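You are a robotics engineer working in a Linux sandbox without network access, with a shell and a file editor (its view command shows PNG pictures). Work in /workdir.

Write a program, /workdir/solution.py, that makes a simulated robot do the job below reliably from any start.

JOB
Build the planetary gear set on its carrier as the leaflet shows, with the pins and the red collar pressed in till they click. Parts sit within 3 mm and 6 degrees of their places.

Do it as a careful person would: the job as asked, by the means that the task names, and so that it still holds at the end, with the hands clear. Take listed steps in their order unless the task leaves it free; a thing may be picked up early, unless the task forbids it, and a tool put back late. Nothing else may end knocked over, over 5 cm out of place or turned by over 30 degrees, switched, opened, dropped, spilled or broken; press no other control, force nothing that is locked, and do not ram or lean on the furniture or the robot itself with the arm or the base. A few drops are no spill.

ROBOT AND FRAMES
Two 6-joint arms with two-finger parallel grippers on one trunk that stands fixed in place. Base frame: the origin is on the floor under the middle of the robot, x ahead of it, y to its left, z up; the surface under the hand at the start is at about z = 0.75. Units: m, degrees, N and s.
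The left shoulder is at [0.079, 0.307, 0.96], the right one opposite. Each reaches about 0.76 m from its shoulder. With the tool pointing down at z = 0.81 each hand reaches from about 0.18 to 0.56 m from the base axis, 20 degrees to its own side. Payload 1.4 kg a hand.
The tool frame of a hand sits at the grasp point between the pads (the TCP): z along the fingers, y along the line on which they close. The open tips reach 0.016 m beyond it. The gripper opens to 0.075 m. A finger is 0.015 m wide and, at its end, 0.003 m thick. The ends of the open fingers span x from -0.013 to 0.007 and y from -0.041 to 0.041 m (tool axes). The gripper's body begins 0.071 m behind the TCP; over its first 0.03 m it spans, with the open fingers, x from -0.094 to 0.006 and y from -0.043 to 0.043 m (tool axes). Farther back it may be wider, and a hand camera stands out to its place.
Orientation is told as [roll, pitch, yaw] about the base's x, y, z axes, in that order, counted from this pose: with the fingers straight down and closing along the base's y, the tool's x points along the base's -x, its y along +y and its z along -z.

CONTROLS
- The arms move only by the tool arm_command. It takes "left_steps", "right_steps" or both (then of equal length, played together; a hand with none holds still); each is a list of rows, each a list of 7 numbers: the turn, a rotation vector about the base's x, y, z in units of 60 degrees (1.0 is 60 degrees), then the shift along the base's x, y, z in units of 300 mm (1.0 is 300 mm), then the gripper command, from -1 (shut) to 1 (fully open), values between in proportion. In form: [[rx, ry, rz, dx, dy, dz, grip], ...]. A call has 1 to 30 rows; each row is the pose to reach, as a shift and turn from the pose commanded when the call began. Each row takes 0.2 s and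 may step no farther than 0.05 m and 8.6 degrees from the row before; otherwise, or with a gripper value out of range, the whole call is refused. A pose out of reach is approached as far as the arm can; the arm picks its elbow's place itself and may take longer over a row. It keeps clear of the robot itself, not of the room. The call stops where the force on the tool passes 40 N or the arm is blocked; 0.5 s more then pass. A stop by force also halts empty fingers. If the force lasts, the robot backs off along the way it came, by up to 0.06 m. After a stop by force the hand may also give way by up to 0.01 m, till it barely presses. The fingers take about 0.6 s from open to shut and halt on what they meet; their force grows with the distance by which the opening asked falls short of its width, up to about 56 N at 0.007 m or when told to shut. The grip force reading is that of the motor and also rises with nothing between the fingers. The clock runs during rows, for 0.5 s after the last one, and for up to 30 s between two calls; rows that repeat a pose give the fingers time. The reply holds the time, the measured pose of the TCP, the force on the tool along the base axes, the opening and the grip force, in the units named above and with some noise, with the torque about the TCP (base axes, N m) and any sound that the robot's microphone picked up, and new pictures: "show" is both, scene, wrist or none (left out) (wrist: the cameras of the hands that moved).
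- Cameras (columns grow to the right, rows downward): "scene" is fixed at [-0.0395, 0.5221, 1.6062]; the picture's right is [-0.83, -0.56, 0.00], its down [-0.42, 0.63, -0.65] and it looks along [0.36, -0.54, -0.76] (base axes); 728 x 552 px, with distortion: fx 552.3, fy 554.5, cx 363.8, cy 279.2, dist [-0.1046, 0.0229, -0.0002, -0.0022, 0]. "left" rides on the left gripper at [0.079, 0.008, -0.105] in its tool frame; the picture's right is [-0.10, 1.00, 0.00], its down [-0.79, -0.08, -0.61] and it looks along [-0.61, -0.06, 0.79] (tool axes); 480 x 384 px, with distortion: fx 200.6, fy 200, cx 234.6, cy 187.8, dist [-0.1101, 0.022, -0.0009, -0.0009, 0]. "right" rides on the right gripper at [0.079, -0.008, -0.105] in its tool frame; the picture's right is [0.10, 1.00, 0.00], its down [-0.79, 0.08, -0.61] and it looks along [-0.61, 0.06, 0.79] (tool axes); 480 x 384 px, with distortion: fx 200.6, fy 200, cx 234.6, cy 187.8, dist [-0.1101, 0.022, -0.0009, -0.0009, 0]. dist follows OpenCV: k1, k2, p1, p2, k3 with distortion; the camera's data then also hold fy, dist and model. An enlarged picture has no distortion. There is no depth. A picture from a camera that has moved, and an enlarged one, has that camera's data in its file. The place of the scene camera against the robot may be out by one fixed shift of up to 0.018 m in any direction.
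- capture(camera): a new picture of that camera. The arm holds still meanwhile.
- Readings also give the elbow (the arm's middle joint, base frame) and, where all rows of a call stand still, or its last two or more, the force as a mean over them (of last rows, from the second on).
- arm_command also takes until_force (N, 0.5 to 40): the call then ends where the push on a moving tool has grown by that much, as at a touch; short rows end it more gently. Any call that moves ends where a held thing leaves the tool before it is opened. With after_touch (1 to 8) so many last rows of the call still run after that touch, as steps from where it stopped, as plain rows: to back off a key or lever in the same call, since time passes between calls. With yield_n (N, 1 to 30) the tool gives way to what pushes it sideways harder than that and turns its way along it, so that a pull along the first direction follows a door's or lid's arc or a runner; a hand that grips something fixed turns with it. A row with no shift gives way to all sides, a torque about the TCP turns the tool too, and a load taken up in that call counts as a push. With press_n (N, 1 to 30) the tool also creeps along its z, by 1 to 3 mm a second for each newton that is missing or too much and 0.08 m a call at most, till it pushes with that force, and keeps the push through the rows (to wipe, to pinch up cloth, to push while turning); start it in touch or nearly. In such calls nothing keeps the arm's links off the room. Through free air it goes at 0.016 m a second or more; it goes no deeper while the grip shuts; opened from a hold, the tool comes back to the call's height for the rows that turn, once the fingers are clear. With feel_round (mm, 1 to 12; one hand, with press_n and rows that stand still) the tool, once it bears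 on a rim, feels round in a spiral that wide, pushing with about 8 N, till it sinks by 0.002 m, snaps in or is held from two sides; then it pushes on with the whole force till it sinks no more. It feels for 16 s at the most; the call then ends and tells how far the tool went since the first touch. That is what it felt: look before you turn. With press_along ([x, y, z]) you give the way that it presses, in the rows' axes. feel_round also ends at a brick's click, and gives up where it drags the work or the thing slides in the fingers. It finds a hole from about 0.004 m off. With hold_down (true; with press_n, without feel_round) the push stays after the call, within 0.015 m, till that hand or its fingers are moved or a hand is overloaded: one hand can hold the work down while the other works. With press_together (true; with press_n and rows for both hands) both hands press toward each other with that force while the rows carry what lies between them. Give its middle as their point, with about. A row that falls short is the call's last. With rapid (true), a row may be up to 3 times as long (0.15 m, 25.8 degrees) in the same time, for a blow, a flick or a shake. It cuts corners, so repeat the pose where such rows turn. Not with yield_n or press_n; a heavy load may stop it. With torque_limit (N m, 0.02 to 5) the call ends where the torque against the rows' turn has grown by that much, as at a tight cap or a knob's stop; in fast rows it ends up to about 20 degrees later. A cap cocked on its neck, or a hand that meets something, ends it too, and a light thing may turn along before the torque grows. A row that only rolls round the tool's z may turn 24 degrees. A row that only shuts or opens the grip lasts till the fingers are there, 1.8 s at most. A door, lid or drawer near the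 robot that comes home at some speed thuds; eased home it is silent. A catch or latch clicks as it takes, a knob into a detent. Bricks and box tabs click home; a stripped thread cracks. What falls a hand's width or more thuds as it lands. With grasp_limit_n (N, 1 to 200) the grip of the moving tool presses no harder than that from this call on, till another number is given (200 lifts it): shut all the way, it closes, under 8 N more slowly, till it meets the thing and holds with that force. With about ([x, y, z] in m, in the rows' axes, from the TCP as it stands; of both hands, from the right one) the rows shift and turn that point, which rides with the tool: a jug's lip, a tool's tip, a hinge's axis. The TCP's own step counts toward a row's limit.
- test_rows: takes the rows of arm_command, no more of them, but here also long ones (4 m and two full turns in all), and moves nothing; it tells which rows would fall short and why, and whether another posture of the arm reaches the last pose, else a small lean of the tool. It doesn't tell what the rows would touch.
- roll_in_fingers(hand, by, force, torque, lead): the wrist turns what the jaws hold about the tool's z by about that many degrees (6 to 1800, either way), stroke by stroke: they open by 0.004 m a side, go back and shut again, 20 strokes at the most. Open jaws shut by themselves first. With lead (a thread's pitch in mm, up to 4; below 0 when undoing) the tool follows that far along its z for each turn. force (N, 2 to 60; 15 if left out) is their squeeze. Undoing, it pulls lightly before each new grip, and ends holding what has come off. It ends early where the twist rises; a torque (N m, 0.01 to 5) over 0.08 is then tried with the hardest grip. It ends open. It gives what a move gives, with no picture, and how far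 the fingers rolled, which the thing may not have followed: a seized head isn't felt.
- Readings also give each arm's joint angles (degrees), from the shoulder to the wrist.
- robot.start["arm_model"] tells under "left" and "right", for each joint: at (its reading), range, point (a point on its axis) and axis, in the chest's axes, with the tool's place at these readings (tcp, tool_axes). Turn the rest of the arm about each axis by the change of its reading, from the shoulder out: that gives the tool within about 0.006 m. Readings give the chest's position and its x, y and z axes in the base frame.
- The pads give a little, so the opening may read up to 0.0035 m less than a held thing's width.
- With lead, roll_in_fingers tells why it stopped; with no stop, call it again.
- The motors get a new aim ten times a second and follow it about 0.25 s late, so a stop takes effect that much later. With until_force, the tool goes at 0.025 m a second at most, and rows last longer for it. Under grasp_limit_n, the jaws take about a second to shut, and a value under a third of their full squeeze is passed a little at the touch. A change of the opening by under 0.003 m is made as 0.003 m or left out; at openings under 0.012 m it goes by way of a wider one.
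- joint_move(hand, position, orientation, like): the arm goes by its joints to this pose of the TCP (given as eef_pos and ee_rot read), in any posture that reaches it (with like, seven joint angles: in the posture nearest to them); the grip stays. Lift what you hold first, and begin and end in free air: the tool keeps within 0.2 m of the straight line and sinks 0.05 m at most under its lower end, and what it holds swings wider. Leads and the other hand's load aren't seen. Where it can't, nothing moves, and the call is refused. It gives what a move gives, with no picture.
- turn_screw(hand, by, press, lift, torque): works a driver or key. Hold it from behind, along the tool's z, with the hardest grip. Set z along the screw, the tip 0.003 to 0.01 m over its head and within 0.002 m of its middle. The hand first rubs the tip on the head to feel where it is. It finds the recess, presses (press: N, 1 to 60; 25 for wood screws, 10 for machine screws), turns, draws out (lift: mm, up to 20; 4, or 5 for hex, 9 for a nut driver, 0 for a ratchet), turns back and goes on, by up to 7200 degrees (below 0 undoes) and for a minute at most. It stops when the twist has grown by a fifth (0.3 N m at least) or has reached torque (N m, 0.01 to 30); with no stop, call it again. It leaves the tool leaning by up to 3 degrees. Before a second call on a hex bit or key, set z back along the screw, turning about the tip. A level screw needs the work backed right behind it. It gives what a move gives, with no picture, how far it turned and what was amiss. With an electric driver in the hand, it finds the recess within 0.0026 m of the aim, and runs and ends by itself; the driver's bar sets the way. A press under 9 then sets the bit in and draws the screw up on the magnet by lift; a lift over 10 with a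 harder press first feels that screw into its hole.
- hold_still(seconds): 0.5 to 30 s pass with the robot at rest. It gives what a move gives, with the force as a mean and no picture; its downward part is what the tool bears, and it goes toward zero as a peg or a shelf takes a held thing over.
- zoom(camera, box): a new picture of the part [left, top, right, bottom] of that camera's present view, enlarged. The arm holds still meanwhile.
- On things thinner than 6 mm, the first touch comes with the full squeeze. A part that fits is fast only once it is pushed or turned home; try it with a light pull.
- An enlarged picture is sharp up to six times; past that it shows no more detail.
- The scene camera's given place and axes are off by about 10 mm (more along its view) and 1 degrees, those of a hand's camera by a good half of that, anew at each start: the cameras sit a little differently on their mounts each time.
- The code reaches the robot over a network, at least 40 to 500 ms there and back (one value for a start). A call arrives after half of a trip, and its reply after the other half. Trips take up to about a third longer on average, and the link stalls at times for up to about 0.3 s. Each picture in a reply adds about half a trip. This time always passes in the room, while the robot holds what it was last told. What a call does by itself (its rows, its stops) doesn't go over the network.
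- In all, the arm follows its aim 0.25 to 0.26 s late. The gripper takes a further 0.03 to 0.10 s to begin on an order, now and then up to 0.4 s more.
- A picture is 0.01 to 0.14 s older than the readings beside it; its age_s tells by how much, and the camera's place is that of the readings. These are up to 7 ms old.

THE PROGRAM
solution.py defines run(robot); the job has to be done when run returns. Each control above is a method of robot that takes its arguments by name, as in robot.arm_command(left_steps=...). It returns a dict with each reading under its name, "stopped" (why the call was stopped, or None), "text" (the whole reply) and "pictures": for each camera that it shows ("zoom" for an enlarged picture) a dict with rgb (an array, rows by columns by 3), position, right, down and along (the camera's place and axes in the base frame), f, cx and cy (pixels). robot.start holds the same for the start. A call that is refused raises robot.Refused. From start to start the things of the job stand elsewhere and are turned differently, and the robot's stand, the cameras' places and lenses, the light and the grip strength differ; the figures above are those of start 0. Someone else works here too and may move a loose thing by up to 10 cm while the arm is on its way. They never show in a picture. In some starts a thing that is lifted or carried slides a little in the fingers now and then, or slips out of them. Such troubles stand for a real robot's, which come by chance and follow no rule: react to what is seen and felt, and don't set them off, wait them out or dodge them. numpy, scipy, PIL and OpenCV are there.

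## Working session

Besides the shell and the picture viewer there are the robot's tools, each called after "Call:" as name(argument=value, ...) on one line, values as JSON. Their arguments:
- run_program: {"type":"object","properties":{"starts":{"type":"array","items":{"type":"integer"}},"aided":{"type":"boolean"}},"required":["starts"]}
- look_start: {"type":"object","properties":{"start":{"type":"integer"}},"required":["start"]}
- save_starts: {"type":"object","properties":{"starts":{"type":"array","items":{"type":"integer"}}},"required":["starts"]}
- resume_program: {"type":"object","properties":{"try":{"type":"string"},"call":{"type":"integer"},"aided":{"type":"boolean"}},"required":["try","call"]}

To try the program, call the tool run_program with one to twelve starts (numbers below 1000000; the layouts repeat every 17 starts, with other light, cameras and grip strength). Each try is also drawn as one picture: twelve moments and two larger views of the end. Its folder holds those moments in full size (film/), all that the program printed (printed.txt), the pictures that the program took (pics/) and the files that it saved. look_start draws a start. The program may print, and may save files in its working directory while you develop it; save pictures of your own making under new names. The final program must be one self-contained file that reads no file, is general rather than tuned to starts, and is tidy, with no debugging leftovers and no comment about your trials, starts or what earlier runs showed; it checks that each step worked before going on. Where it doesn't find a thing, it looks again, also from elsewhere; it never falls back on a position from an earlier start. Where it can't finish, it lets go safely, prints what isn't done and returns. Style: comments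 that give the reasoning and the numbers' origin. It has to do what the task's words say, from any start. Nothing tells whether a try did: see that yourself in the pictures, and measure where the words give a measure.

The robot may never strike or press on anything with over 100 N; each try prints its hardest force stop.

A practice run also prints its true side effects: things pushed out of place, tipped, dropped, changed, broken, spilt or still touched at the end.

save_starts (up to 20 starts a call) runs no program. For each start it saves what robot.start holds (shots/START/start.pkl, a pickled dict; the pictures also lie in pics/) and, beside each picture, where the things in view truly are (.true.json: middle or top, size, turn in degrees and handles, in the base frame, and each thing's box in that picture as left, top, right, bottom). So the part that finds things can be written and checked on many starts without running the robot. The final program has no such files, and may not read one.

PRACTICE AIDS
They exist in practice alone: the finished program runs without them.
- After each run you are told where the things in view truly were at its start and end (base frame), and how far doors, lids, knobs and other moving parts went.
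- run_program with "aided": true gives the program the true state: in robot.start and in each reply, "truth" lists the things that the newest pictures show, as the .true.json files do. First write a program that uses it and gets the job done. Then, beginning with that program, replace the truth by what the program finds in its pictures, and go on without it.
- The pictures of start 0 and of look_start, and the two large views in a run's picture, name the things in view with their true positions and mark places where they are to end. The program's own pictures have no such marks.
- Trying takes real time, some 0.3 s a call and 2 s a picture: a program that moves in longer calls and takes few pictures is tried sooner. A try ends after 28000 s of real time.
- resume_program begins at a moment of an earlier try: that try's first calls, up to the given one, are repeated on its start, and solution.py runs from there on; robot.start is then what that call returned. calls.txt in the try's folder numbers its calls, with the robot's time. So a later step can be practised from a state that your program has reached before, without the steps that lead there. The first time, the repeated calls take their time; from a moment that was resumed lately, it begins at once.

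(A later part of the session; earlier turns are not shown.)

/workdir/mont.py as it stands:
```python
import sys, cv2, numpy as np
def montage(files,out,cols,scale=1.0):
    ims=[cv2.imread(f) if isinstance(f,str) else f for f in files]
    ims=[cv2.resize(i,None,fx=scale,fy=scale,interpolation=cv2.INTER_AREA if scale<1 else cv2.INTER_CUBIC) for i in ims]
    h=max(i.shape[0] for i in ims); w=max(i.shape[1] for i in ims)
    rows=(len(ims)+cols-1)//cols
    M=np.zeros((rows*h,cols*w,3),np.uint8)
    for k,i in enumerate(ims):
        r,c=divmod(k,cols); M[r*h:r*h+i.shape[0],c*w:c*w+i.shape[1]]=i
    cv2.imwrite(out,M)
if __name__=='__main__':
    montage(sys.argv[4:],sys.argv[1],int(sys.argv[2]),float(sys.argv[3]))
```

```bash
cd /workdir && cat src/m7_survey.py; cat src/m5_bench.py
```

```text
# ------------------------------------------------------- survey and calibration

# How many of each there are, in the order in which they are told apart: the later ones have
# plain outlines that pieces of the earlier ones share.
SET = {RING: 1, STAR: 1, SUN: 1, COLLAR: 1, PINION: 4, BEARING: 1, PIN: 4}
TIPS = 12 * Z                               # the point between the fingertips, in tool axes


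def on_bench(place, yaw=0.0, height=0.0):
    return upright([place[0], place[1], TABLE + height], yaw)


def resting_poses(shape, place):
    """The ways in which a part lies at a place when it is left alone."""
    if shape is PIN:
        lying = shift(6 * Z) @ spin(1, np.pi / 2) @ shift(-18 * Z)
        return [on_bench(place, yaw) @ lying for yaw in np.arange(0, 180, 12) * DEG]
    if shape is STAR:
        return [on_bench(place, yaw, 9) for yaw in np.arange(0, 90, 6) * DEG]
    return [on_bench(place, 0, 9 if shape is BEARING else 0)]


def standing_poses(shape, place):
    return [on_bench(place)]


def fallen_poses(shape, place, heights):
    """How a part may rest on the carrier: a pin on the disc; any other part also aslant, or at one
    of these heights, on what is already there."""
    if shape is PIN:
        return shift(DISC * Z) @ (resting_poses(shape, place) + standing_poses(shape, place))
    tips = np.arctan(7 / shape.radius) * heading(np.arange(6) * np.pi / 3)
    return np.array([moved(on_bench(place, yaw, DISC + height), np.r_[0, 0, 0, tip])
                     for yaw in np.arange(9 if shape is STAR else 1) * 10 * DEG
                     for height in heights for tip in (0 * Z, *tips)])


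def resting_belief(shape, reach):
    """Thin parts lie on rails, or aslant beside one; the others flat on the bench."""
    if shape in (BEARING, STAR):
        return belief_of([reach, reach, 6], 12)
    return belief_of([reach, reach, 2], [1.5, 1.5, 12])


def examine(bench, view, shape, pose, belief, without=(), prior=None):
    """Fits a shape near a pose; None unless the picture bears it out."""
    # A tilt of a few degrees moves the edges of the large ring a long way.
    reaches = (12, 9) * (shape is RING) + (6, 4, 3, 2, 2)
    fit = refine(view, bench.outline(view, shape, without), pose, belief, prior, reaches)
    dbg.LAST = fit  #D
    fit.share = fit.agree.sum() / len(shape.seen_from(view.eye, fit.pose))
    fit.toothed = False
    if shape.teeth:
        clarity, turned = bench.teeth(view, shape, fit.pose, without)
        if clarity > 0.48:                  # gears give over 0.53, things like them under 0.42
            fit.toothed, fit.pose = True, turned
    # The ring is dark on a dark mat, so it is known mainly by its teeth.
    needed = 0.25 if shape is RING else 0.5
    return fit if fit.support > needed and fit.share > needed / 2 else None


def locate(bench, view, part, poses, reach, belief):
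    """Finds a known part within reach of one of these poses, of which the first is expected."""
    found = search(view, bench.outline(view, part.shape, [part]), poses, reach, count=3)
    fits = [examine(bench, view, part.shape, pose, belief, [part], poses[0]) for _, pose in found]
    return max(filter(None, fits), key=lambda fit: fit.share, default=None)


def merit_of(shape, fit, missed):
    """How sure it is that a fit is a real part. Those show over 0.8 of their edges, corners of
    other things up to 0.7; a gear is known by its teeth. Each look in vain that was taken at the
    place counts against it."""
    middle = Part(shape, fit.pose).middle
    return ((0.9 + fit.share / 10) * fit.toothed if shape.teeth else fit.share) - 0.15 * sum(
        norm(place - middle) < 10 for place in missed)


def discover(bench, shape, views, poses_at=resting_poses, least=0.6, missed=()):
    """Adds the parts of this kind that the pictures show on the bench and that aren't known yet."""
    fits = []
    for view in views:
        found = search(view, lambda pose: shape.seen_from(view.eye, pose),
                       poses_at(shape, view.target), 170, level=True, count=SET[shape] + 1)
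        for score, pose in found:
            if score > (0.25 if shape.teeth else 0.5 if shape is STAR else 0.68):
                fit = examine(bench, view, shape, pose, resting_belief(shape, 5), bench.parts)
                if fit:
                    fit.merit = merit_of(shape, fit, missed)
                    fits.append(fit)
    for fit in sorted(fits, key=lambda fit: -fit.merit):
        part = Part(shape, fit.pose)
        known = any(part.clashes(other) for other in bench.parts if other.shape is not CARRIER)
        # Nothing fits far under the carrier's disc.
        possible = norm((bench.of_kind(CARRIER)[0].middle - part.middle)[:2]) > 55
        possible &= bench.clutter[bench.cells(part.middle)] < 3 * LOW or bench.bare[
            norm(bench.spots - part.middle) < shape.radius + 20].any()      # else it is a drawing
        if possible and not known and fit.merit > least and len(bench.of_kind(shape)) < SET[shape]:
            bench.parts.append(part)


def sweep(hand, offset=0):
    """Overlapping pictures of this hand's half of the bench, as far as either arm reaches."""
    views = []
    rows = (70, 230, 390) if hand.outward > 0 else (-90, -240, -390)
    for k, y in enumerate(rows):
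        for x in (260, 410, 560, 710)[::(-1) ** k]:
            view = hand.inspect(np.array([x - offset, y + offset, TABLE + 10]), 120, 300)
            if view:
                views.append(view)
    hand.park()
    return views


def find_carrier(bench, view, place, reach, yaws):
    outline = bench.outline(view, CARRIER, bench.parts)
    poses = [on_bench(place, yaw, DISC) for yaw in yaws]
    fits = [refine(view, outline, pose, belief_of(30, 6), reaches=(10, 6, 4, 3, 2, 2))
            for score, pose in search(view, outline, poses, reach, level=True) if score > 0.2]
    return fits[0] if fits and fits[0].support > 0.6 and len(fits[0].edges) > 120 else None


def find_fingers(hand):
    """Takes a picture of the open fingers. Gives where the point between their tips is in the
    camera's axes, or None if they don't stand out. Their gap tells the distance."""
    view = hand.look(apply(hand.tool(), TIPS), 50)
    edges = finger_edges(view.gap)
    ray = unit(apply(view.tool, TIPS) - view.eye)
    poses = shift(np.arange(-28, 29, 4)[:, None] * ray) @ view.tool
    for _, pose in search(view, lambda pose: edges, poses, 14):
        fit = refine(view, lambda pose: edges, pose, belief_of(10, 0.3))
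        dbg.log('fingers', hand.side, fit.support, apply(inv(view.tool) @ fit.pose, TIPS) - TIPS)  #D
        return apply(fit.seen, TIPS) if fit.support > 0.6 else None


def calibrate(hands, fits, tips, carrier):
    """Sets the hands' errors and the carrier's place so that all pictures show it there, level,
    and show the fingertips where they are."""
    # Likely sizes of the errors, from the task's description of arms and cameras.
    likely = np.r_[[0.7 * DEG] * 3, [3 * DEG] * 3, [10] * 3, [9] * 3, [0.5 * DEG] * 3, [0.3] * 3]
    noise = np.r_[[0.5] * 3, [0.2 * DEG] * 3]

    def misses(x):
        pose, out = on_bench(x[:2], x[2] * DEG, DISC), [x[3:]]
        for hand, errors in zip(hands, x[3:].reshape(len(hands), -1) * likely):
            own = [fit for fit in fits if fit.view.hand is hand]
            cameras = hand.camera(np.reshape([fit.view.q for fit in own], (-1, 6)), errors)
            out += [change(pose, camera @ fit.seen) / noise for camera, fit in zip(cameras, own)]
            out += [(apply(hand.mount(errors), seen) - TIPS) / 0.4 for seen in tips[hand.side]]
        return np.concatenate(out)

    start = np.concatenate([carrier.pose[:2, 3], [yaw_of(carrier.pose) / DEG]]
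                           + [hand.errors / likely for hand in hands])
    result = least_squares(misses, start, loss='soft_l1', f_scale=2, max_nfev=25)
    carrier.pose = on_bench(result.x[:2], result.x[2] * DEG, DISC)
    for hand, errors in zip(hands, result.x[3:].reshape(len(hands), -1) * likely):
        hand.errors = errors


def set_up(hands, bench, carrier):
    """Each hand looks at the carrier from well spread postures and is calibrated on it."""
    fits, tips = [], {hand.side: [] for hand in hands}
    for hand in hands:
        poses = hand.viewpoints(place_of(carrier.pose), 220)
        poses = poses[:max(12, len(poses) * 2 // 3)]
        for k, pose in enumerate(spread_out(poses, hand.joints(poses), 8)):
            hand.travel(pose)
            seen = find_fingers(hand) if len(tips[hand.side]) < 4 else None
            if seen is not None:
                tips[hand.side].append(seen)
            view = hand.look(place_of(carrier.pose), 85 if k else 105)
            yaws = yaw_of(carrier.pose) + np.arange(-8, 9, 4) * DEG
            fit = find_carrier(bench, view, place_of(carrier.pose), 50, yaws)
            if fit:
                fits.append(fit)
                if k in (0, 3):
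                    calibrate(hands, fits, tips, carrier)
        calibrate(hands, fits, tips, carrier)
        hand.park()


def survey(hands, bench, offset):
    """Finds the carrier, calibrates the hands on it and then finds the parts. Gives the carrier."""
    bench.parts.clear()
    for hand in hands:
        hand.park()
    views = [view for hand in hands for view in sweep(hand, offset)]
    fits = [find_carrier(bench, view, view.target, 130, np.arange(-45, 45, 7.5) * DEG)
            for view in views if abs(view.target[1]) < 260]
    fits = [fit for fit in fits if fit]
    if not fits:
        raise Trouble('the carrier was not found')
    best = max(fits, key=lambda fit: fit.agree.sum()).pose
    carrier = Part(CARRIER, on_bench(place_of(best), yaw_of(best), DISC))
    bench.parts.append(carrier)
    set_up(hands, bench, carrier)
    for view in views:
        view.refresh()
    for hand in hands:
        bench.take_in([view for view in views if view.hand is hand])
    bench.map_clutter()
    for shape in SET:
        discover(bench, shape, views)
    bench.map_clutter()
    return carrier


# --------------------------------------------------------------------- bench

# Front, half width and top of the plate that the arms stand on, from where the robot stops short.
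PLATE = np.array([168.0, 440.0, 846.0])
LOW, TRAY = 22.0, 6.0                       # height of racks and loose things; of the tray's plate
UNSEEN = 90.0                               # height allowed for where no picture reaches
TALL, SLOPE = 290.0, 2.3                    # the leaflet's stand: its height, and rise over run


def off_plate(points):
    return (abs(points) - PLATE).max(-1)


def behind_plate(points, eye):
    """Which points on the bench the robot's plate hides from an eye above it."""
    share = (PLATE[2] - points[..., 2:]) / np.maximum(eye[..., 2:] - points[..., 2:], 1)
    crossing = points + share.clip(0, 1) * (eye - points)
    return ((np.minimum(crossing[..., 0], points[..., 0] + 25) < PLATE[0])
            & (abs(crossing[..., 1]) < PLATE[1]))


def disc(radius):
    return cv2.getStructuringElement(cv2.MORPH_ELLIPSE, (2 * radius + 1,) * 2)


def regions(view):
    """Splits a picture at its edges. Gives a picture of how blue each pixel is, and for each large
    region its mask and how mottled it is; both in logarithms, which exposure leaves alone."""
    log = np.log(cv2.GaussianBlur(view.rgb, (0, 0), 1.3) + 20)
    slope = norm(np.dstack([cv2.Sobel(log, -1, 1, 0), cv2.Sobel(log, -1, 0, 1)])) / 8
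    labels, _ = ndimage.label(ndimage.binary_opening(slope < 0.04, iterations=2))
    core = labels * (ndimage.distance_transform_edt(labels > 0) > 8)
    grey = log.mean(-1)
    band = abs(cv2.GaussianBlur(grey, (0, 0), 2) - cv2.GaussianBlur(grey, (0, 0), 4))
    large = np.flatnonzero(np.bincount(core.ravel())[1:] > 400) + 1
    return log[..., 2] - log[..., 0], [(labels == k, np.median(band[core == k])) for k in large]


class Bench:
    """The parts that are known, and a map of the heights of everything else."""
    CELL = 2.0

    def __init__(self):
        x, y = np.meshgrid(np.arange(-100, 1000, self.CELL), np.arange(-720, 780, self.CELL),
                           indexing='ij')
        self.spots = np.dstack([x, y, np.full_like(x, TABLE)])
        self.parts = []
        self.failures = []                  # tool poses in which a grasp has failed
        # Until the bench has been seen, all of it counts as crowded, and its back as tall.
        self.clutter = np.clip((x - 490) * SLOPE, 70, TALL).astype(np.float32)
        self.back = self.clutter > 70
        self.bare = np.zeros(x.shape, bool)
        self.paper = np.zeros(x.shape, bool)
        self.seen = np.zeros(x.shape, bool)

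    def of_kind(self, shape):
        return [part for part in self.parts if part.shape is shape]

    def cells(self, points):
        index = np.rint((points[..., :2] - self.spots[0, 0, :2]) / self.CELL).astype(int)
        return tuple(np.moveaxis(index.clip(0, np.array(self.bare.shape) - 1), -1, 0))

    def footprint(self, points):
        mask = np.zeros(self.bare.shape, np.uint8)
        corners = np.stack(self.cells(points)[::-1], -1).astype(np.int32)
        return cv2.fillConvexPoly(mask, cv2.convexHull(corners), 1) > 0

    def take_in(self, views):
        """Marks what the pictures of one camera show as bare mat and as paper. The mat is mottled
        (0.0035 and more) and paper is not (under 0.002); floor and wood are mottled too, but
        less blue by 0.2 and more."""
        split = [regions(view) for view in views]
        tint = np.percentile(np.concatenate([blue[mask] for blue, found in split
                                             for mask, mottle in found if mottle > 0.0028]), 85)
        for view, (blue, found) in zip(views, split):
            kinds = np.ones(blue.shape, np.uint8)
            for mask, mottle in found:
                if mottle < 0.0022 and view.rgb[mask].mean() > 90:
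                    kinds[mask] = 2
                elif mottle > 0.0028 and abs(np.median(blue[mask]) - tint) < 0.09:
                    kinds[mask & (abs(blue - tint) < 0.17)] = 3
            pixels = view.pixels(self.spots).astype(np.float32)
            kinds = cv2.remap(kinds, pixels, None, cv2.INTER_NEAREST)
            self.seen |= kinds > 0
            self.paper |= kinds == 2
            self.bare |= kinds == 3

    def map_clutter(self):
        """Whatever no picture shows as bare, and is no known part, stands on the bench. Sheets of
        paper, which stand behind the work, lean back from their near edge."""
        taken = ~self.bare
        for part in self.parts:
            if part.shape not in (BEARING, STAR):       # these two lie on a tray, which stays
                mask = self.footprint(np.vstack(part.rims())).astype(np.uint8)
                taken &= cv2.dilate(mask, disc(5)) == 0
        taken = cv2.morphologyEx(taken.astype(np.uint8), cv2.MORPH_OPEN, disc(3))
        taken = (cv2.dilate(taken, disc(7)) > 0) & ~self.bare   # a part may lie against a rack
        sheets = self.paper & taken & (self.spots[..., 0] > self.of_kind(CARRIER)[0].middle[0])
        sheets = cv2.morphologyEx(sheets.astype(np.uint8), cv2.MORPH_CLOSE, disc(6))
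        sheets = cv2.morphologyEx(sheets, cv2.MORPH_OPEN, disc(12))
        sheets = cv2.morphologyEx(sheets, cv2.MORPH_CLOSE, np.ones((1, 75), np.uint8))  # drawings
        sheets = (cv2.dilate(sheets, disc(7)) > 0) & taken
        sheets |= ~self.seen & self.back
        sheets = ndimage.binary_propagation(sheets, np.outer([0, 1, 1], [0, 1, 0]), taken)
        # The near edge is taken over a width of 120 mm, since a stand's sides are upright.
        behind = np.cumsum(ndimage.maximum_filter1d(sheets, 61), 0) * self.CELL
        self.clutter = np.where(sheets, (behind * SLOPE).clip(LOW, TALL), taken * LOW)
        self.clutter[~self.seen] = self.clutter[~self.seen].clip(UNSEEN)
        self.clutter = self.clutter.astype(np.float32)
        for part in self.parts:
            if part.shape in (BEARING, STAR):
                near = norm(self.spots - part.middle) < part.shape.radius + 45
                self.clutter[near & (self.clutter == LOW)] = TRAY

    def rails(self, part):
        """The line on which fingers would shut on the two rails under this part, if it is the
        bearing and on the tray. They are longer than it is wide and run toward the star plate.
        Where it has tipped off one, the fingers are clear of them only along its slope."""
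        if part.shape is BEARING and part.middle[2] > TABLE + TRAY - 1:
            if tilt_of(part.pose) > 12 * DEG:
                return unit(np.cross(part.pose[:3, 2], Z))
            for star in self.of_kind(STAR):
                return unit(star.middle - part.middle)
        return np.zeros(3)

    def relief(self, without=(), margin=2):
        """A function that tells how far points are above whatever lies within margin of them."""
        height = self.clutter + np.float32(TABLE)
        for part in self.parts:
            if part not in without:
                for rim in part.rims():
                    mask = self.footprint(rim)
                    if part.shape.hollow:
                        inner = part.shape.hollow / part.shape.radius
                        mask &= ~self.footprint(part.middle + inner * (rim - part.middle))
                    height[mask] = np.maximum(height[mask], rim[:, 2].max())
        height = cv2.dilate(height, disc(int(margin / self.CELL)))
        return lambda points: points[..., 2] - height[self.cells(points)]

    def crowding(self, part):
        """A function that gives, for sets of points, the cost of being in or close to anything but
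        this part. Shadows make things look up to 18 mm wider on the map, so a set that only
        reaches into the outskirts of one may well be free."""
        bare, *grown = (self.relief([part], margin) for margin in (0, 2, 6, 12))
        inland = ndimage.distance_transform_edt(bare(self.spots) < -1) * self.CELL

        def cost(points):
            sunk = [(-above(points) - 2).clip(0) for above in grown]
            deep = np.minimum(inland[self.cells(points)], 1.5 * sunk[0])
            return np.max([deep, *sunk], -1).T @ [3, 1, 0.2, 0.06]
        return cost

    def hidden(self, view, points, without):
        hidden = view.behind_fingers(points) | behind_plate(points, view.eye)
        hidden |= ~view.inside(view.pixels(points))
        for part in self.parts:
            if part not in without and len(points) and norm(part.middle - points[0]) < 220:
                hidden |= part.hides(points, view.eye)
        return hidden

    def outline(self, view, shape, without=()):
        """A function that gives the edges of a shape which this view would show at a pose."""
        def visible(pose):
            edges = shape.seen_from(view.eye, pose)
            return edges[~self.hidden(view, apply(pose, edges[:, :3]), without)]
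        return visible

    def teeth(self, view, shape, pose, without=()):
        """Gives how clearly a gear's teeth show, from 0 to 1, and its pose turned so that one of
        them points along x. Their ends are brighter than the gaps, which makes a wave."""
        count, radius, z = shape.teeth
        angle = np.arange(count * 8) * np.pi / (4 * count)
        points = apply(pose, radius * heading(angle) + z * Z)
        grey = np.log(view.sample(view.pixels(points)).mean(-1) + 20)
        wave = grey - ndimage.uniform_filter1d(grey, 8, mode='wrap')
        wave *= ~ndimage.maximum_filter1d(self.hidden(view, points, without), 8, mode='wrap')
        phase = wave @ np.exp(1j * count * angle)
        clarity = abs(phase) / np.sqrt((wave @ wave + 0.05) * max(np.count_nonzero(wave), 32) / 2)
        return clarity, pose @ spin(2, np.angle(phase) / count)
```

```bash
cd /workdir && grep -nE "TROUBLE|FOUND|DROP|PICK|INSERT|STOPPED|surv|part " runs/040_start100/log.txt | cut -c1-220 | head -70
```

```text
66: 110 PICK left pin [515.9 287.0 765.9 10.9 22.0 0.0] 0.00
106: 148 PICK left pin [458.9 182.2 764.4 -5.1 52.0 -0.0] 0.00
122: 164 STOPPED  6 (left hand): the held thing left the tool
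124: 164 TROUBLE the pin slipped out of the fingers
126: 168 FOUND pin [463.7 181.7 754.6] pinion pin [452.0 181.0 756.0] yaw -93.0 tilt 90
134: 172 PICK left pin [443.0 182.3 762.9 -2.7 49.0 -0.0] 0.00
170: 208 PICK left pin [479.1 181.2 783.5 -67.6 19.6 0.2] 0.00
190: 227 INSERT pin [-35.0 0.0 -8.0]
221: 250 PICK left pin [436.7 -47.8 763.3 39.9 52.0 -0.0] 0.00
239: 267 STOPPED  13 (left hand): the held thing left the tool
241: 267 TROUBLE the pin slipped out of the fingers
316: 352 TROUBLE a pin cannot be found
324: 356 PICK left pin [430.4 372.0 766.3 37.9 19.0 0.0] 0.00
361: 391 PICK left pin [457.5 176.7 764.8 1.1 49.0 -0.0] 0.00
397: 427 PICK left pin [481.1 182.4 783.6 -66.9 24.6 0.2] 0.00
417: 446 INSERT pin [35.0 0.0 -8.0]
449: 470 PICK left pin [334.8 303.4 765.8 -48.3 46.0 -0.0] 0.00
485: 506 PICK left pin [478.8 181.8 783.6 -66.9 19.6 0.2] 0.00
505: 525 INSERT pin [0.0 35.0 -8.0]
556: 598 FOUND pin [381.1 217.0 755.2] star plate [355.0 106.0 764.0] yaw -45.0 tilt 0
561: 600 TROUBLE the pin is not where it was
634: 680 FOUND pin [380.8 218.4 754.3] star plate [355.0 106.0 764.0] yaw -45.0 tilt 0
639: 682 TROUBLE the pin is not where it was
712: 764 FOUND pin [496.6 4.3 756.2] pinion pin [437.0 37.0 768.0] yaw -19.0 tilt 180
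722: 769 TROUBLE the pin is not where it was
798: 854 FOUND pin [581.1 33.5 756.1] pinion pin [545.0 70.0 792.0] yaw 161.0 tilt 1
803: 858 TROUBLE the pin is not where it was
878: 945 TROUBLE a pin cannot be found
944:1011 FOUND pin [495.7 5.2 755.9] pinion pin [437.0 37.0 768.0] yaw -19.0 tilt 180
950:1014 TROUBLE the pin is not where it was
1026:1104 FOUND pin [499.1 3.1 755.8] pinion pin [437.0 37.0 768.0] yaw -19.0 tilt 180
1031:1106 TROUBLE the pin is not where it was
1107:1193 FOUND pin [498.9 3.5 755.6] pinion pin [437.0 37.0 768.0] yaw -19.0 tilt 180
1112:1195 TROUBLE the pin is not where it was
1188:1280 FOUND pin [381.1 217.1 755.2] star plate [355.0 106.0 764.0] yaw -45.0 tilt 0
1193:1282 TROUBLE the pin is not where it was
1266:1363 FOUND pin [382.0 218.4 755.1] star plate [355.0 106.0 764.0] yaw -45.0 tilt 0
1271:1365 TROUBLE the pin is not where it was
1344:1447 TROUBLE a pin cannot be found
1410:1513 TROUBLE a pin cannot be found
1476:1576 FOUND pin [381.6 216.7 755.1] star plate [355.0 106.0 764.0] yaw -45.0 tilt 0
1485:1581 TROUBLE the pin is not where it was
1558:1663 FOUND pin [381.3 201.3 756.1] star plate [355.0 106.0 764.0] yaw -45.0 tilt 0
1563:1665 TROUBLE the pin is not where it was
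1636:1746 TROUBLE a pin cannot be found
```

```bash
cd /workdir && sed -n 218,320p runs/040_start100/log.txt | cut -c1-170 | grep -vE "sink|travel" | head -70; cat src/m4_parts.py
```

```text
 248 socket -0.67 0.40
 248 options []
 248 options [9.2 10.2]
 250 PICK left pin [436.7 -47.8 763.3 39.9 52.0 -0.0] 0.00
 252 spot pin [9.4] [-0.6 0.0 1.0 -0.7 0.9 0.0] [452.7 -34.4 755.7] pinion pin [439.0 -34.0 756.0] yaw -50.0 tilt 90
 258 spot pin [8.7] [-0.0 -0.2 0.2 -0.1 0.1 -0.1] [452.2 -34.4 757.1] pinion pin [439.0 -34.0 756.0] yaw -50.0 tilt 90
 264 gripped 10.50 [0.1 -1.0 1.0 -0.3 -0.1 -0.1]
 265 lifted 10.50 [0.0 0.3 -0.5] 7.36 [-18.0 0.1 36.1]
 266 lifted 10.50 [2.1 -3.0 -0.4] 32.25 [-18.0 0.1 36.1]
 266 CARRY 8.06 [480.0 189.1 789.3 90.0 -39.5 -0.1]
 267 STOPPED  13 (left hand): the held thing left the tool
 267 TEXT stopped in row 13 (left hand): the held thing left the tool; the commanded pose is now the measured one
 267 TROUBLE the pin slipped out of the fingers
 270 carrier 0.99 296 [0.6 0.2 -0.6 0.1 0.1 0.0]
 270 SEATED 0.81 [] planet carrier [510.0 70.0 786.0] yaw -90.0 tilt 0
 273 carrier 0.89 287 [0.7 -1.1 -0.2 -0.2 0.2 -0.1]
 273 SEATED 0.82 [] planet carrier [510.0 70.0 786.0] yaw -90.0 tilt 0
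 275 carrier 0.92 304 [-1.0 0.2 -0.7 -0.1 0.2 0.1]
 275 SEATED 0.72 [] planet carrier [510.0 70.0 786.0] yaw -90.0 tilt 0
 277 carrier 0.97 303 [-0.4 0.1 -0.7 -0.1 0.1 0.1]
 277    top 0.57 None None None None None
 277    top 0.50 None None None None None
 277    top 0.50 None None None None None
 277    top 0.41 None None None None None
 277    top 0.37 None None None None None
 277    top 0.36 0.50 0.50 False [529.8 66.4 786.8] 89.40
 277    top 0.36 None None None None None
 277    top 0.36 None None None None None
 279 carrier 0.89 282 [-0.8 -0.2 0.0 -0.1 0.2 -0.0]
 279    top 0.45 None None None None None
 279    top 0.44 None None None None None
 279    top 0.42 None None None None None
 279    top 0.40 None None None None None
 279    top 0.37 None None None None None
 279    top 0.36 None None None None None
 279    top 0.32 None None None None None
 279    top 0.31 None None None None None
 282 carrier 0.95 294 [0.5 -0.2 -0.6 -0.1 0.1 0.0]
 282    top 0.51 None None None None None
 282    top 0.47 None None None None None
 282    top 0.43 None None None None None
 282    top 0.39 None None None None None
 282    top 0.38 None None None None None
 282    top 0.36 None None None None None
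 282    top 0.36 None None None None None
 282    top 0.35 None None None None None
 352 TROUBLE a pin cannot be found
 352 options []
 352 options [73.5 96.3 22.2 inf]
 354 spot pin [7.1 6.4] [0.4 -0.4 1.2 0.9 0.7 0.2] [432.6 374.4 754.6] pinion pin [422.0 372.0 756.0] yaw -52.0 tilt 90


# --------------------------------------------------------------------- parts
#
# Sizes are those of the set, measured in enlarged pictures. The gears have module 2.5, with 12,
# 16 and 40 teeth. A part's frame has z along its axis and its origin in the lower face; that of
# the carrier lies in the top of the disc.

DISC = 32.0                                 # top of the carrier's disc above the bench
ORBIT = 35.0                                # from the post to each pin: half of 2.5 * (12 + 16)
HOLES = ORBIT * heading(np.arange(4) * np.pi / 2)


class Shape:
    """A kind of part.

    edges(eye, pose) gives its edge table, solids the cylinders (radius, from z, to z) that enclose
    it, and teeth their number with the radius and height of a circle that runs over their ends.
    hold tells what width the fingers close on, how far their pads stay short of the part's axis,
    and how far their tips stay above its lower face. weight is in N, reckoned for steel.
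    """

    def __init__(self, name, edges, solids, hold=(0, 0, 0), weight=0, teeth=None, hollow=0):
        self.name, self.edges, self.solids = name, edges, solids
        self.hold, self.weight, self.teeth, self.hollow = hold, weight, teeth, hollow
        self.radius, self.height = solids[0][0], solids[-1][2]
        self.size = max(self.radius, self.height / 2)

    def seen_from(self, eye, pose):
        return self.edges(apply(inv(pose), eye), pose)


def carrier_edges(eye, pose):
    notch, parts = 4.47 * DEG, []
    for angle in np.arange(16) * np.pi / 8:
        land = (angle + notch + 0.01, angle + np.pi / 8 - notch - 0.01)
        parts += [arc(63.6, 0, 5, LIGHT, span=land),
                  arc(60, 0, 3, LIGHT, span=(angle - notch + 0.015, angle + notch - 0.015))]
        for side in (-1, 1):
            out = heading(angle + side * notch)
            parts.append(segment(60.6 * out, 63 * out, 2, side * np.cross(out, Z), LIGHT))
    flat = np.vstack(parts + [arc(7, 0, 20, -LIGHT, hole) for hole in HOLES])
    return np.vstack([flat[~behind_cylinder(flat[:, :3], eye, 9, 0.5, 36)],
                      arc(4.8, 35.1, 24, LIGHT), flanks(8, 3, 22, 10, eye, EITHER),
                      flanks(6, 28, 33, 3, eye, EITHER)])


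def pin_edges(eye, pose):
    """The light comes from above: it shows a standing pin's end, and the upper side of a pin that
    lies on the mat. Higher up, a pin may be lighter or darker than what is behind it."""
    profile, up = [(5, 0), (6, 1), (6, 34.5), (4.5, 36)], pose[2, :3]
    socket = arc(2, 36, 12 * (unit(eye - 36 * Z)[2] > 0.5), -LIGHT)
    if abs(up[2]) > 0.7:
        face = arc(*profile[-1 if up[2] > 0 else 0], 24, LIGHT)
        edges = silhouette(profile, 24, eye, EITHER)
        return np.vstack([edges[abs(edges[:, 2] - face[0, 2]) > 0.1], face, socket])
    if apply(pose, 18 * Z)[2] > TABLE + DISC - 5:
        facing = unit(eye - 18 * Z)[2]
        face = arc(*profile[-1 if facing > 0 else 0], 24 * (abs(facing) > 0.3), EITHER)
        return np.vstack([silhouette(profile, 24, eye, EITHER), face, socket])
    sides = flanks(6, 2, 34, 12, eye, LIGHT)
    edges = [sides[sides[:, 6:9] @ up > -0.85], socket]     # the underside is lost in its shadow
    for (radius, z), out in zip(profile, (-Z, -Z, Z, Z)):
        facing = unit(eye - z * Z) @ out
        # The rim of an end shows until the chamfer hides it; that of the chamfer shows as a step
        # only from along the pin.
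        if facing > -0.5 if radius < 6 else abs(facing) > 0.75 or facing <= -0.5:
            rim = arc(radius, z, 32, LIGHT)
            rim = rim[(rim[:, 6:9] @ up > 0.2) & (rim[:, 6:9] @ unit(eye * [1, 1, 0]) > 0.2)]
            beyond = unit(out - 0.7 * np.sign(facing) * rim[:, 6:9])
            edges.append(edge_rows(rim[:, :3], rim[:, 3:6], beyond, LIGHT))
    return np.vstack(edges)


def socket_end(view, pose):
    """Which end of a pin has the socket that the leaflet shows on top: 1 for the upper end of this
    pose, -1 for the other, 0 if this view doesn't tell. The plain end varies in grey by under 3 %,
    the other by over 9 %, except from straight ahead, where the socket's wall doesn't show."""
    facing = unit(view.eye - apply(pose, 18 * Z)) @ pose[:3, 2]
    face = np.vstack([arc(radius, 36 * (facing > 0), 16, LIGHT) for radius in (0.8, 1.5, 2.6)])
    grey = np.log(view.sample(view.pixels(apply(pose, face[:, :3]))).mean(-1) + 20)
    dbg.log('socket', facing, grey.std())  #D
    plain = grey.std() < 0.04 and abs(facing) < 0.95
    return np.sign(facing) * (abs(facing) > 0.5) * (-1 if plain else grey.std() > 0.08)


def bearing_edges(eye, pose):
    return np.vstack([arc(16.5, 4, 48, LIGHT), bore(8.3, 4, 0.4, 28, eye)])


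def sun_edges(eye, pose):
    root = arc(17.1, 16.5, 48, LIGHT)
    return np.vstack([root[~behind_cylinder(root[:, :3], eye, 13, 17, 22)],
                      arc(9.9, 22, 32, WARM), arc(8.15, 22, 32, -LIGHT)])


def pinion_edges(eye, pose):
    return np.vstack([arc(11.9, 20, 48, LIGHT), arc(8.2, 20, 32, WARM), bore(6.15, 20, 1, 32, eye)])


def ring_edges(eye, pose):
    edges = [arc(58.2, 20, 100, EITHER), arc(52.8, 20, 100, -LIGHT)]
    if unit(eye)[2] < 0.65:                 # seen this flat, its black wall tells more than its top
        foot = arc(58.3, 0, 100, -LIGHT)
        edges += [foot[foot[:, 6:9] @ eye > 59], flanks(58.9, 1, 19, 14, eye, -LIGHT)]
    return np.vstack(edges)


def star_edges(eye, pose):
    parts = [arc(13.6, 5, 32, -LIGHT)]
    for k, hole in enumerate(HOLES):
        angle = k * np.pi / 2
        parts += [arc(6.6, 5, 16, -LIGHT, hole),
                  arc(11, 5, 14, LIGHT, hole, (angle - np.pi / 2, angle + np.pi / 2))]
    return np.vstack(parts)


def collar_edges(eye, pose):
    edges = silhouette([(16.6, 0), (18.1, 1.5), (18.1, 10.5), (16.6, 12)], 56, eye, RED)
    if unit(eye)[2] < 0.8:                  # seen this flat, the top glares white
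        edges[edges[:, 2] > 10.4, 9:] = EITHER
    return edges


CARRIER = Shape('carrier', carrier_edges, [(64, -DISC, 0), (8, 0, 26), (6, 26, 35)])
PIN = Shape('pin', pin_edges, [(6, 0, 36)], (12, 1.5, 16), 0.3)
BEARING = Shape('bearing', bearing_edges, [(16.5, 0, 4)], (33, 0, -1.5), 0.2)
SUN = Shape('centre gear', sun_edges, [(22, 0, 16.5), (12.4, 16.5, 22)], (43, 4, 4), 1.4,
            teeth=(16, 18.7, 16.2))
PINION = Shape('pinion', pinion_edges, [(16.5, 0, 20)], (32, 4, 7), 0.8, teeth=(12, 13.5, 19.5))
RING = Shape('ring gear', ring_edges, [(59, 0, 20)], (13, 10, 6), 4.6,
             teeth=(40, 51.5, 19.5), hollow=47.5)
STAR = Shape('star plate', star_edges, [(46, 0, 5)], (42.5, 0, 0.3), 1.0)
COLLAR = Shape('collar', collar_edges, [(18, 0, 12)], (36, 2, 2), 0.3)


class Part:
    def __init__(self, shape, pose):
        self.shape, self.pose = shape, pose
        self.seat = None                    # its place on the carrier, once it is in it
        self.studied_by = None              # the side whose camera has had a close look at it
        self.sighted = Z                    # the way from it to the camera at that look
        self.doubts = 0                     # close looks in a row that left something open
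        self.moves = 0                      # how often it has been put down on the bench
        self.barred = []                    # tool poses in which the robot is in its own way

    @property
    def middle(self):
        return apply(self.pose, self.shape.height / 2 * Z)

    @property
    def stands(self):
        return self.pose[2, 2] > 0.8

    @property
    def lies(self):
        return abs(self.pose[2, 2]) < 0.6

    def clashes(self, other):
        """Whether this part's middle is in the other part, unless one lies inside the other."""
        apart = norm((other.middle - self.middle)[:2])
        small, large = sorted((self.shape, other.shape), key=lambda shape: shape.radius)
        return large.hollow - small.radius + 2 < apart < max(other.shape.radius, 10) + 2

    def flipped(self):
        return self.pose @ shift(self.shape.height * Z) @ spin(0, np.pi)

    def rims(self):
        """For each solid, points round its two ends."""
        return [apply(self.pose, np.vstack([arc(radius, z, 24, EITHER)[:, :3] for z in ends]))
                for radius, *ends in self.shape.solids]

    def hides(self, points, eye):
        back = inv(self.pose)
        points, eye = apply(back, points), apply(back, eye)
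        hidden = np.any([behind_cylinder(points, eye, radius + 0.6, low + 0.5, high - 0.5)
                         for radius, low, high in self.shape.solids], 0)
        ray = eye - points
        shares = ((np.array([0, self.shape.height]) - points[:, 2:]) / ray[:, 2:]).clip(0)
        crossings = points[:, None] + shares[..., None] * ray[:, None]
        return hidden & (norm(crossings[..., :2]).max(1) >= self.shape.hollow)


def finger_edges(gap):
    """The outline of the fingertips as the hand's own camera sees it, in tool axes."""
    parts = []
    for side in (-1, 1):
        corners = np.array([(4.7, 6.4, -4), (4.7, 3.2, 14), (4.7, 2.1, 16), (4.7, 0.5, 16),
                            (3.2, 0, 16), (-5, 0, 16), (-8.3, 0, 14), (-19, 0, 2)])
        corners[:, 1] = side * (corners[:, 1] + gap / 2 + 0.4)
        parts += [segment(a, b, count, out, EITHER) for a, b, count, out in
                  zip(corners[::2], corners[1::2], (10, 3, 8, 10), (side * Y, Z, Z, unit(Z - X)))]
    return np.vstack(parts)


def hand_hull(opening, camera):
    """Points on the outside of a hand, in tool axes: fingers, body, wrist and camera."""
    depth = np.r_[16:-9:-6, -16:-72:-11]
    stations = [-71, -39, -24, -4, 16]
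    back = np.interp(depth, stations, [-94, -75, -50, -26, -6])
    thick = np.interp(depth, stations, [20, 20, 14, 7, 3])
    points = [(x, side * (opening / 2 + y), z)
              for z, x_back, y_out in zip(depth, back, thick)
              for x in np.linspace(x_back, 6, int((6 - x_back) / (7 if z > -9 else 14)) + 2)
              for y in (0, y_out * (1 if x > -30 else 0.4)) for side in (-1, 1)]
    points += [(x, y, z) for x in np.linspace(-94, 6, 6) for y in np.linspace(-48, 48, 6)
               for z in (-71, -101)]
    points += [(-44 + 45 * np.cos(a), 45 * np.sin(a), z)
               for a in np.arange(8) * np.pi / 4 for z in (-135, -175, -215, -255)]
    cube = np.stack(np.meshgrid(*[[-14, 0, 14]] * 3), -1).reshape(-1, 3)
    return np.vstack([points, apply(camera, cube - 8 * Z)])
```

```bash
cd /workdir && cat off.py mm.py; cat dbg.py 2>/dev/null || ls; ls runs/040_start100/d | head -80 | tr '\n' ' '
```

```text
# offline helpers
import pickle,glob,json,re,cv2,numpy as np
from lib import *
from mont import montage
np.set_printoptions(precision=2,suppress=True,linewidth=170)
class Fake:
    Refused=KeyError
    def __init__(s,start): s.start=start
def mkview(hands,d):
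    h=hands[d[0]];h.q=d[1];h.gap=d[2];v=View(d[3],h,d[4] if len(d)>4 else None)
    if v.target is None:
        r=v.pose[:3,:3]@[(240-d[3]['cx'])/d[3]['f'],(192-d[3]['cy'])/d[3]['f'],1];v.target=v.eye+r*(760-v.eye[2])/r[2]
    return v
def load(f):
    D=pickle.load(open(f,'rb'));b=Bench();H={s:Worker(Fake(D['start']),s,b) for s in('left','right')}
    for s in H:
        if s in D: H[s].errors=np.r_[D[s]['errors'],0,0,0][:18]
    return D,b,H
NAMES={'pinion pin':PIN,'planet pinion':PINION,'centre gear':SUN,'ring gear':RING,'lock collar':COLLAR,'needle thrust bearing':BEARING,'star plate':STAR}
def truth(s):
    seen={}
    for f in sorted(glob.glob(f'/workdir/shots/{s%17}/**/*.true.json',recursive=True)):
        for t in json.load(open(f))['things']:
            if t['name'] in NAMES: seen[(t['name'],tuple(t['centre']))]=(NAMES[t['name']],np.array(t['centre'])*1000,t)
    L=list(seen.values());sp=[t for t in L if t[0] is STAR][0][1]
    return L,np.array([sp[0]+155,sp[1]-36,782])
def draw(v,E=None,T=None,s=2,im=None,agree=None,col=(0,255,0)):
    if im is None: im=cv2.resize(v.lens['rgb'][...,::-1],None,fx=s,fy=s,interpolation=cv2.INTER_CUBIC)
    if E is not None:
      for i,u in enumerate((v.pixels(apply(T,E[:,:3]))+.5)*s-.5):
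        if abs(u).max()<1e4: cv2.circle(im,(int(u[0]*16),int(u[1]*16)),18,col if agree is None or agree[i]>.3 else (0,0,255),-1,cv2.LINE_AA,4)
    return im
def drawfit(f,s=2,im=None): return draw(f.view,f.edges,f.pose,s,im,f.agree)
def fitdims(make,p0,free,items,its=4,doubt=(20,20,20,.2,.2,.2)):
    """items: [view,pose]; make(p)->edges(eye)"""
    p=np.array(p0,float)
    for it in range(its):
        H=1e-3*np.eye(len(free));g=0;fits=[]
        for item in items:
            v,T=item[:2];db=item[2] if len(item)>2 else doubt
            def ol(T,p=None):
                E=make(P if p is None else p)(apply(inv(T),v.eye));return E[~v.behind_fingers(apply(T,E[:,:3]))]
            P=p;f=refine(v,ol,T,db,prior=item[3] if len(item)>3 else None);item[1]=T=f.pose;fits.append(f);E=f.edges
            if len(E)<10: continue
            found,n,w=trace(v,E,T,3);X_=apply(T,E[:,:3]);u=v.pixels(X_);r=((found-u)*n).sum(1)
            Jt=np.stack([((v.pixels(X_+.01*e)-u)*n).sum(1)/.01 for e in np.eye(3)],1);J=np.c_[Jt,np.cross(X_-place_of(T),Jt)];Jp=[]
            for k in free:
                E2=ol(T,p+1e-3*np.eye(len(p))[k]);j=norm(E[:,None,:3]-E2[None,:,:3]).argmin(1);d=((v.pixels(apply(T,E2[j,:3]))-u)*n).sum(1)/1e-3;Jp.append(np.where(abs(d)<100,d,0))
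            Jp=np.array(Jp).T;W=w/(1+(r/1.5)**2);B=np.diag(1/np.array(db)**2)
            Jp=Jp-J@np.linalg.solve((J.T*W)@J+B,(J.T*W)@Jp);H=H+(Jp.T*W)@Jp;g=g+(Jp.T*W)@r
        p[free]+=np.linalg.solve(H,g)
    return p,np.sqrt(np.diag(np.linalg.inv(H))),fits
def cropfit(f,size=330,rad=None):
    u=f.view.pixels(apply(f.pose,f.edges[:,:3])) if len(f.edges) else np.array([[0,0],[480,384.]]);c=(u.max(0)+u.min(0))/2;w=(u.max(0)-u.min(0)).max()*.75+8;s=size/(2*w)
    im=cv2.warpAffine(f.view.lens['rgb'][...,::-1].copy(),np.array([[s,0,-(c[0]-w)*s],[0,s,-(c[1]-w)*s]]),(size,size),flags=cv2.INTER_CUBIC)
    if len(f.edges):
      for a,q in zip(f.agree,(u-c+w)*s): cv2.circle(im,(int(q[0]*16),int(q[1]*16)),16,(0,255,0) if a>.3 else (0,0,255),-1,cv2.LINE_AA,4)
    return im
def drawmap(b,s=.8):
    im=np.dstack([(b.clutter*255/290)*(b.clutter>22),b.bare*90+(b.clutter==TRAY)*60,((b.clutter>0)&(b.clutter<=22))*200]).astype(np.uint8)
    im[b.clutter>22]+=np.array([0,0,60],np.uint8)
    for p in b.parts:
        for r in p.rims(): im[b.footprint(r)]={PIN:(255,255,255),PINION:(0,255,255),SUN:(255,255,0),RING:(255,0,255)}.get(p.shape,(160,160,160))
    return cv2.resize(im[100:500,80:700][::-1,::-1],None,fx=s,fy=s,interpolation=cv2.INTER_AREA)
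import lib,dbg
def ld(run,n):
    d=sorted(glob.glob(f'/workdir/runs/{run}'))[0];S=pickle.load(open((sorted(glob.glob(d+'/ck_*.pkl'))+glob.glob('/workdir/runs/017_'+d.split('_')[-1]+'/ck_*'))[0],'rb'));job=Job(Fake(S['start']));dbg.restore(job,S,vars(lib))
    side,q,gap,lens,target,S=pickle.load(open(d+'/d/%04d.pkl'%n,'rb'));dbg.restore(job,S,vars(lib));h=job.hands[side=='right'];h.q=q;h.gap=gap
    return job,h,View(lens,h,target)
def nearest(job,p,shape=None): return min([x for x in job.bench.parts if shape in(None,x.shape)],key=lambda x:norm(x.middle-p))
def crop(v,p,r,size,*fits):
    c=v.pixels(p);w=r*v.lens['f']/apply(v.to_camera,p)[2];s=size/(2*w)
    im=cv2.warpAffine(v.lens['rgb'][...,::-1].copy(),np.array([[s,0,-(c[0]-w)*s],[0,s,-(c[1]-w)*s]]),(size,size),flags=cv2.INTER_CUBIC)
    for f in fits:
      if f is not None and len(f.edges):
        for a,q in zip(f.agree,(v.pixels(apply(f.pose,f.edges[:,:3]))-c+w)*s): cv2.circle(im,(int(q[0]*16),int(q[1]*16)),18,(0,255,0) if a>.3 else (0,0,255),-1,cv2.LINE_AA,4)
    return im
def label(im,t): cv2.putText(im,t,(3,14),0,.5,(0,255,255));return im
dbg.attach(vars(lib))
import sys,glob,os
from mont import montage
F=[]
for a in sys.argv[3:]:
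    r,ns=a.split(':')
    for n in ns.split(','): F+=glob.glob(f'runs/{r}/d/{int(n):04d}_*.jpg')
if os.path.exists('v/a.png'): os.remove('v/a.png')
montage(F,'v/a.png',int(sys.argv[1]),float(sys.argv[2]))
import pickle,numpy as np,cv2,time,glob,os,re,traceback
G={};P=None;LAST=None
def fmt(a):
    if isinstance(a,np.ndarray): return '['+' '.join('%.1f'%x for x in a.ravel())+']'
    if isinstance(a,(float,np.floating)): return '%.2f'%a
    return str(a)
def log(*a):
    with open('log.txt','a') as f: f.write('%4d '%(P.n if P else 0)+' '.join(map(fmt,a))+'\n')
def d6(A,B):
    c=G['change'](A,B);c[3:]*=57.3;return c
def tp(T):
    return np.r_[T[:3,3],np.degrees(np.arctan2(-T[0,1],T[1,1])),np.degrees(np.arcsin(-T[2,0])),np.degrees(np.arcsin(T[2,1]))]
class Proxy:
    def __init__(s,robot): s.r=robot;s.n=0;s.start=robot.start;s.Refused=robot.Refused;s.last=robot.start;s.truth=None;s.ln=None
    def __getattr__(s,name):
        f=getattr(s.r,name)
        def call(**k):
            s.n+=1;r=f(**k)
            if 'time_s' in r: s.last=r;s.ln=s.n
            if r.get('truth'): s.truth=r['truth']
            if r.get('stopped'): log('STOPPED',re.sub(r'stopped in row|; the commanded.*','',r['stopped']))
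            for l in r.get('text','').split('\n'):
                if re.search('sound|click|thud|heard|left the|short|slip',l,re.I): log('TEXT',l[:200])
            return r
        return call
def truth(near,r=30):
    if not P.truth: return ''
    t=min(P.truth,key=lambda t:np.linalg.norm(np.array(t['centre'])*1000-near))
    return '%s %s yaw %s tilt %s'%(t['name'],fmt(np.array(t['centre'])*1000),t.get('yaw'),t.get('tilt'))
def show(tag,view,*fits):
    s=1.5;im=cv2.resize(view.lens['rgb'][...,::-1],None,fx=s,fy=s,interpolation=cv2.INTER_CUBIC)
    for f in fits:
        if f is None or not len(f.edges): continue
        for a,u in zip(f.agree,(view.pixels(G['apply'](f.pose,f.edges[:,:3]))+.5)*s-.5):
            if abs(u).max()<1e4: cv2.circle(im,(int(u[0]*16),int(u[1]*16)),17,(0,255,0) if a>.3 else (0,0,255),-1,cv2.LINE_AA,4)
    if not os.path.exists('maps.pkl') and JOB[0].carrier: pickle.dump(state(JOB[0]),open('maps.pkl','wb'))
    cv2.putText(im,'%d %s'%(P.n,tag),(4,22),0,.8,(0,255,255),2);os.makedirs('d',exist_ok=True)
    cv2.imwrite('d/%04d_%s.jpg'%(P.n,tag.replace(' ','_')),im,[cv2.IMWRITE_JPEG_QUALITY,90])
    pickle.dump((view.hand.side,view.q,view.gap,view.lens,view.target,{**state(JOB[0],False),'truth':P.truth}),open('d/%04d.pkl'%P.n,'wb'))
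JOB=[None]

def state(job,maps=True):
    b=job.bench;parts=[{**vars(p),'shape':p.shape.name} for p in b.parts]
    return dict(parts=parts,maps={k:getattr(b,k) for k in('clutter','bare','paper','seen')} if maps else {},
        hands=[{**{k:np.copy(v) if isinstance(v,np.ndarray) else v for k,v in vars(h).items() if k not in('robot','chain','bench','lens','held')},'held':b.parts.index(h.held) if h.held in b.parts else None} for h in job.hands])
def restore(job,S,G):
    sh={v.name:v for v in G.values() if isinstance(v,G['Shape'])};b=job.bench;b.parts=[]
    for d in S['parts']:
        p=G['Part'](sh[d['shape']],d['pose']);vars(p).update({k:v for k,v in d.items() if k!='shape'});b.parts.append(p)
    vars(b).update(S['maps'])
    for h,d in zip(job.hands,S['hands']):
        vars(h).update(d);h.held=None if d['held'] is None else b.parts[d['held']]
        if h.held is None: h.in_hand=np.eye(4)
    job.carrier=b.parts[0] if b.parts else None
def key(r): return '%.1f'%r['time_s']
def check(tag):
    if P.ln!=P.n or tag!='survey': return
    pickle.dump(dict(n=P.n,start=P.start,**state(JOB[0])),open('ck_%04d_t%s_%s.pkl'%(P.n,key(P.last),tag.replace(' ','_')),'wb'));log('CHECKPOINT',tag,key(P.last))
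def begin(robot,job):
    global P
    P=robot;JOB[0]=job;pickle.dump(P.start,open('start.pkl','wb'))
def surveyed():
    job=JOB[0]
    log('found',[len(job.bench.of_kind(s)) for s in G['SET']],job.carrier.pose[:3,3])
    for h in job.hands: log(h.errors*np.r_[[57.3]*6,[1]*6,[57.3]*3,1,1,1])
    pickle.dump(dict(n=P.n,start=P.start,**state(job)),open('ck_survey.pkl','wb'))
def attach(g): G.update(g)
def rec(*a):
    with open('rec.pkl','ab') as f: pickle.dump((P.n,)+a,f)
def skip(name): return os.path.exists('/workdir/skip') and name in open('/workdir/skip').read().split(',')
CR=[]
def creep(hand,pic):
    rd=G['read_pose'](P.last,hand.side) if hand.side+'_eef_pos' in P.last else None
    if rd is not None:
        with open('creep.txt','a') as f: f.write('%d %s %s\n'%(P.n,hand.side,' '.join('%.3f'%v for v in np.r_[rd[:3].ravel(),pic[:3].ravel()])))

DROPS={};TR={}
def spec():
    if not os.path.exists('/workdir/drop'): return None
    st=int(os.getcwd().split('start')[-1]);return st,eval(open('/workdir/drop').read()).get(st)
def drop(hand,step):
    sp=spec()
    if not sp or not sp[1]: return
    k=step.shape.name.split()[0];n=DROPS.get(k,0)
    if n>=sp[1].get(k,0): return
    DROPS[k]=n+1;TR[k]=0;rng=np.random.default_rng([sp[0],n,len(k)]);a=rng.uniform(0,6.28);r=rng.uniform(0,28)
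    T=hand.tool();T[:3,3]+=[r*np.cos(a),r*np.sin(a),rng.uniform(0,8)];hand.go(T);log('DROP',k,r)
    hand.grip(hand.gap+rng.uniform(3,8));hand.held_gap=99;held,hand.held=hand.held,None;hand.rise(20);hand.held=held;hand.grip(0)
def troubled(step):
    k=step.shape.name.split()[0]
    if k in TR:
        TR[k]+=1
        if TR[k]>4: raise RuntimeError('gave up after a drop')
0108.pkl 0108_spot.jpg 0112.pkl 0112_spot.jpg 0118.pkl 0118_spot.jpg 0131.pkl 0131_carry.jpg 0146.pkl 0146_spot.jpg 0150.pkl 0150_spot.jpg 0156.pkl 0156_spot.jpg 0168.pkl 0168_hunt.jpg 0170.pkl 0170_spot.jpg 0174.pkl 0174_spot.jpg 0180.pkl 0180_spot.jpg 0191.pkl 0191_carry.jpg 0206.pkl 0206_spot.jpg 0211.pkl 0211_spot.jpg 0217.pkl 0217_spot.jpg 0227.pkl 0227_carry.jpg 0228.pkl 0228_sight.jpg 0232.pkl 0232_sight.jpg 0236.pkl 0236_sight.jpg 0243.pkl 0243_sight.jpg 0248.pkl 0248_spot.jpg 0252.pkl 0252_spot.jpg 0258.pkl 0258_spot.jpg 0270.pkl 0270_sight.jpg 0273.pkl 0273_sight.jpg 0275.pkl 0275_sight.jpg 0277.pkl 0277_sight.jpg 0279.pkl 0279_sight.jpg 0282.pkl 0282_sight.jpg 0284.pkl 0284_hunt.jpg 0287.pkl 0287_hunt.jpg 0289.pkl 0289_hunt.jpg 0291.pkl 0291_hunt.jpg 0293.pkl 0293_hunt.jpg 0295.pkl 0295_hunt.jpg 0298.pkl 0298_hunt.jpg 0354.pkl 0354_spot.jpg 0358.pkl 0358_spot.jpg 0364.pkl 0364_spot.jpg 0377.pkl 0377_carry.jpg 
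```

```bash
cd /workdir && python3 mm.py 3 0.7 040_start100:284,287,289,291,293,295
```

```text
(no output)
```

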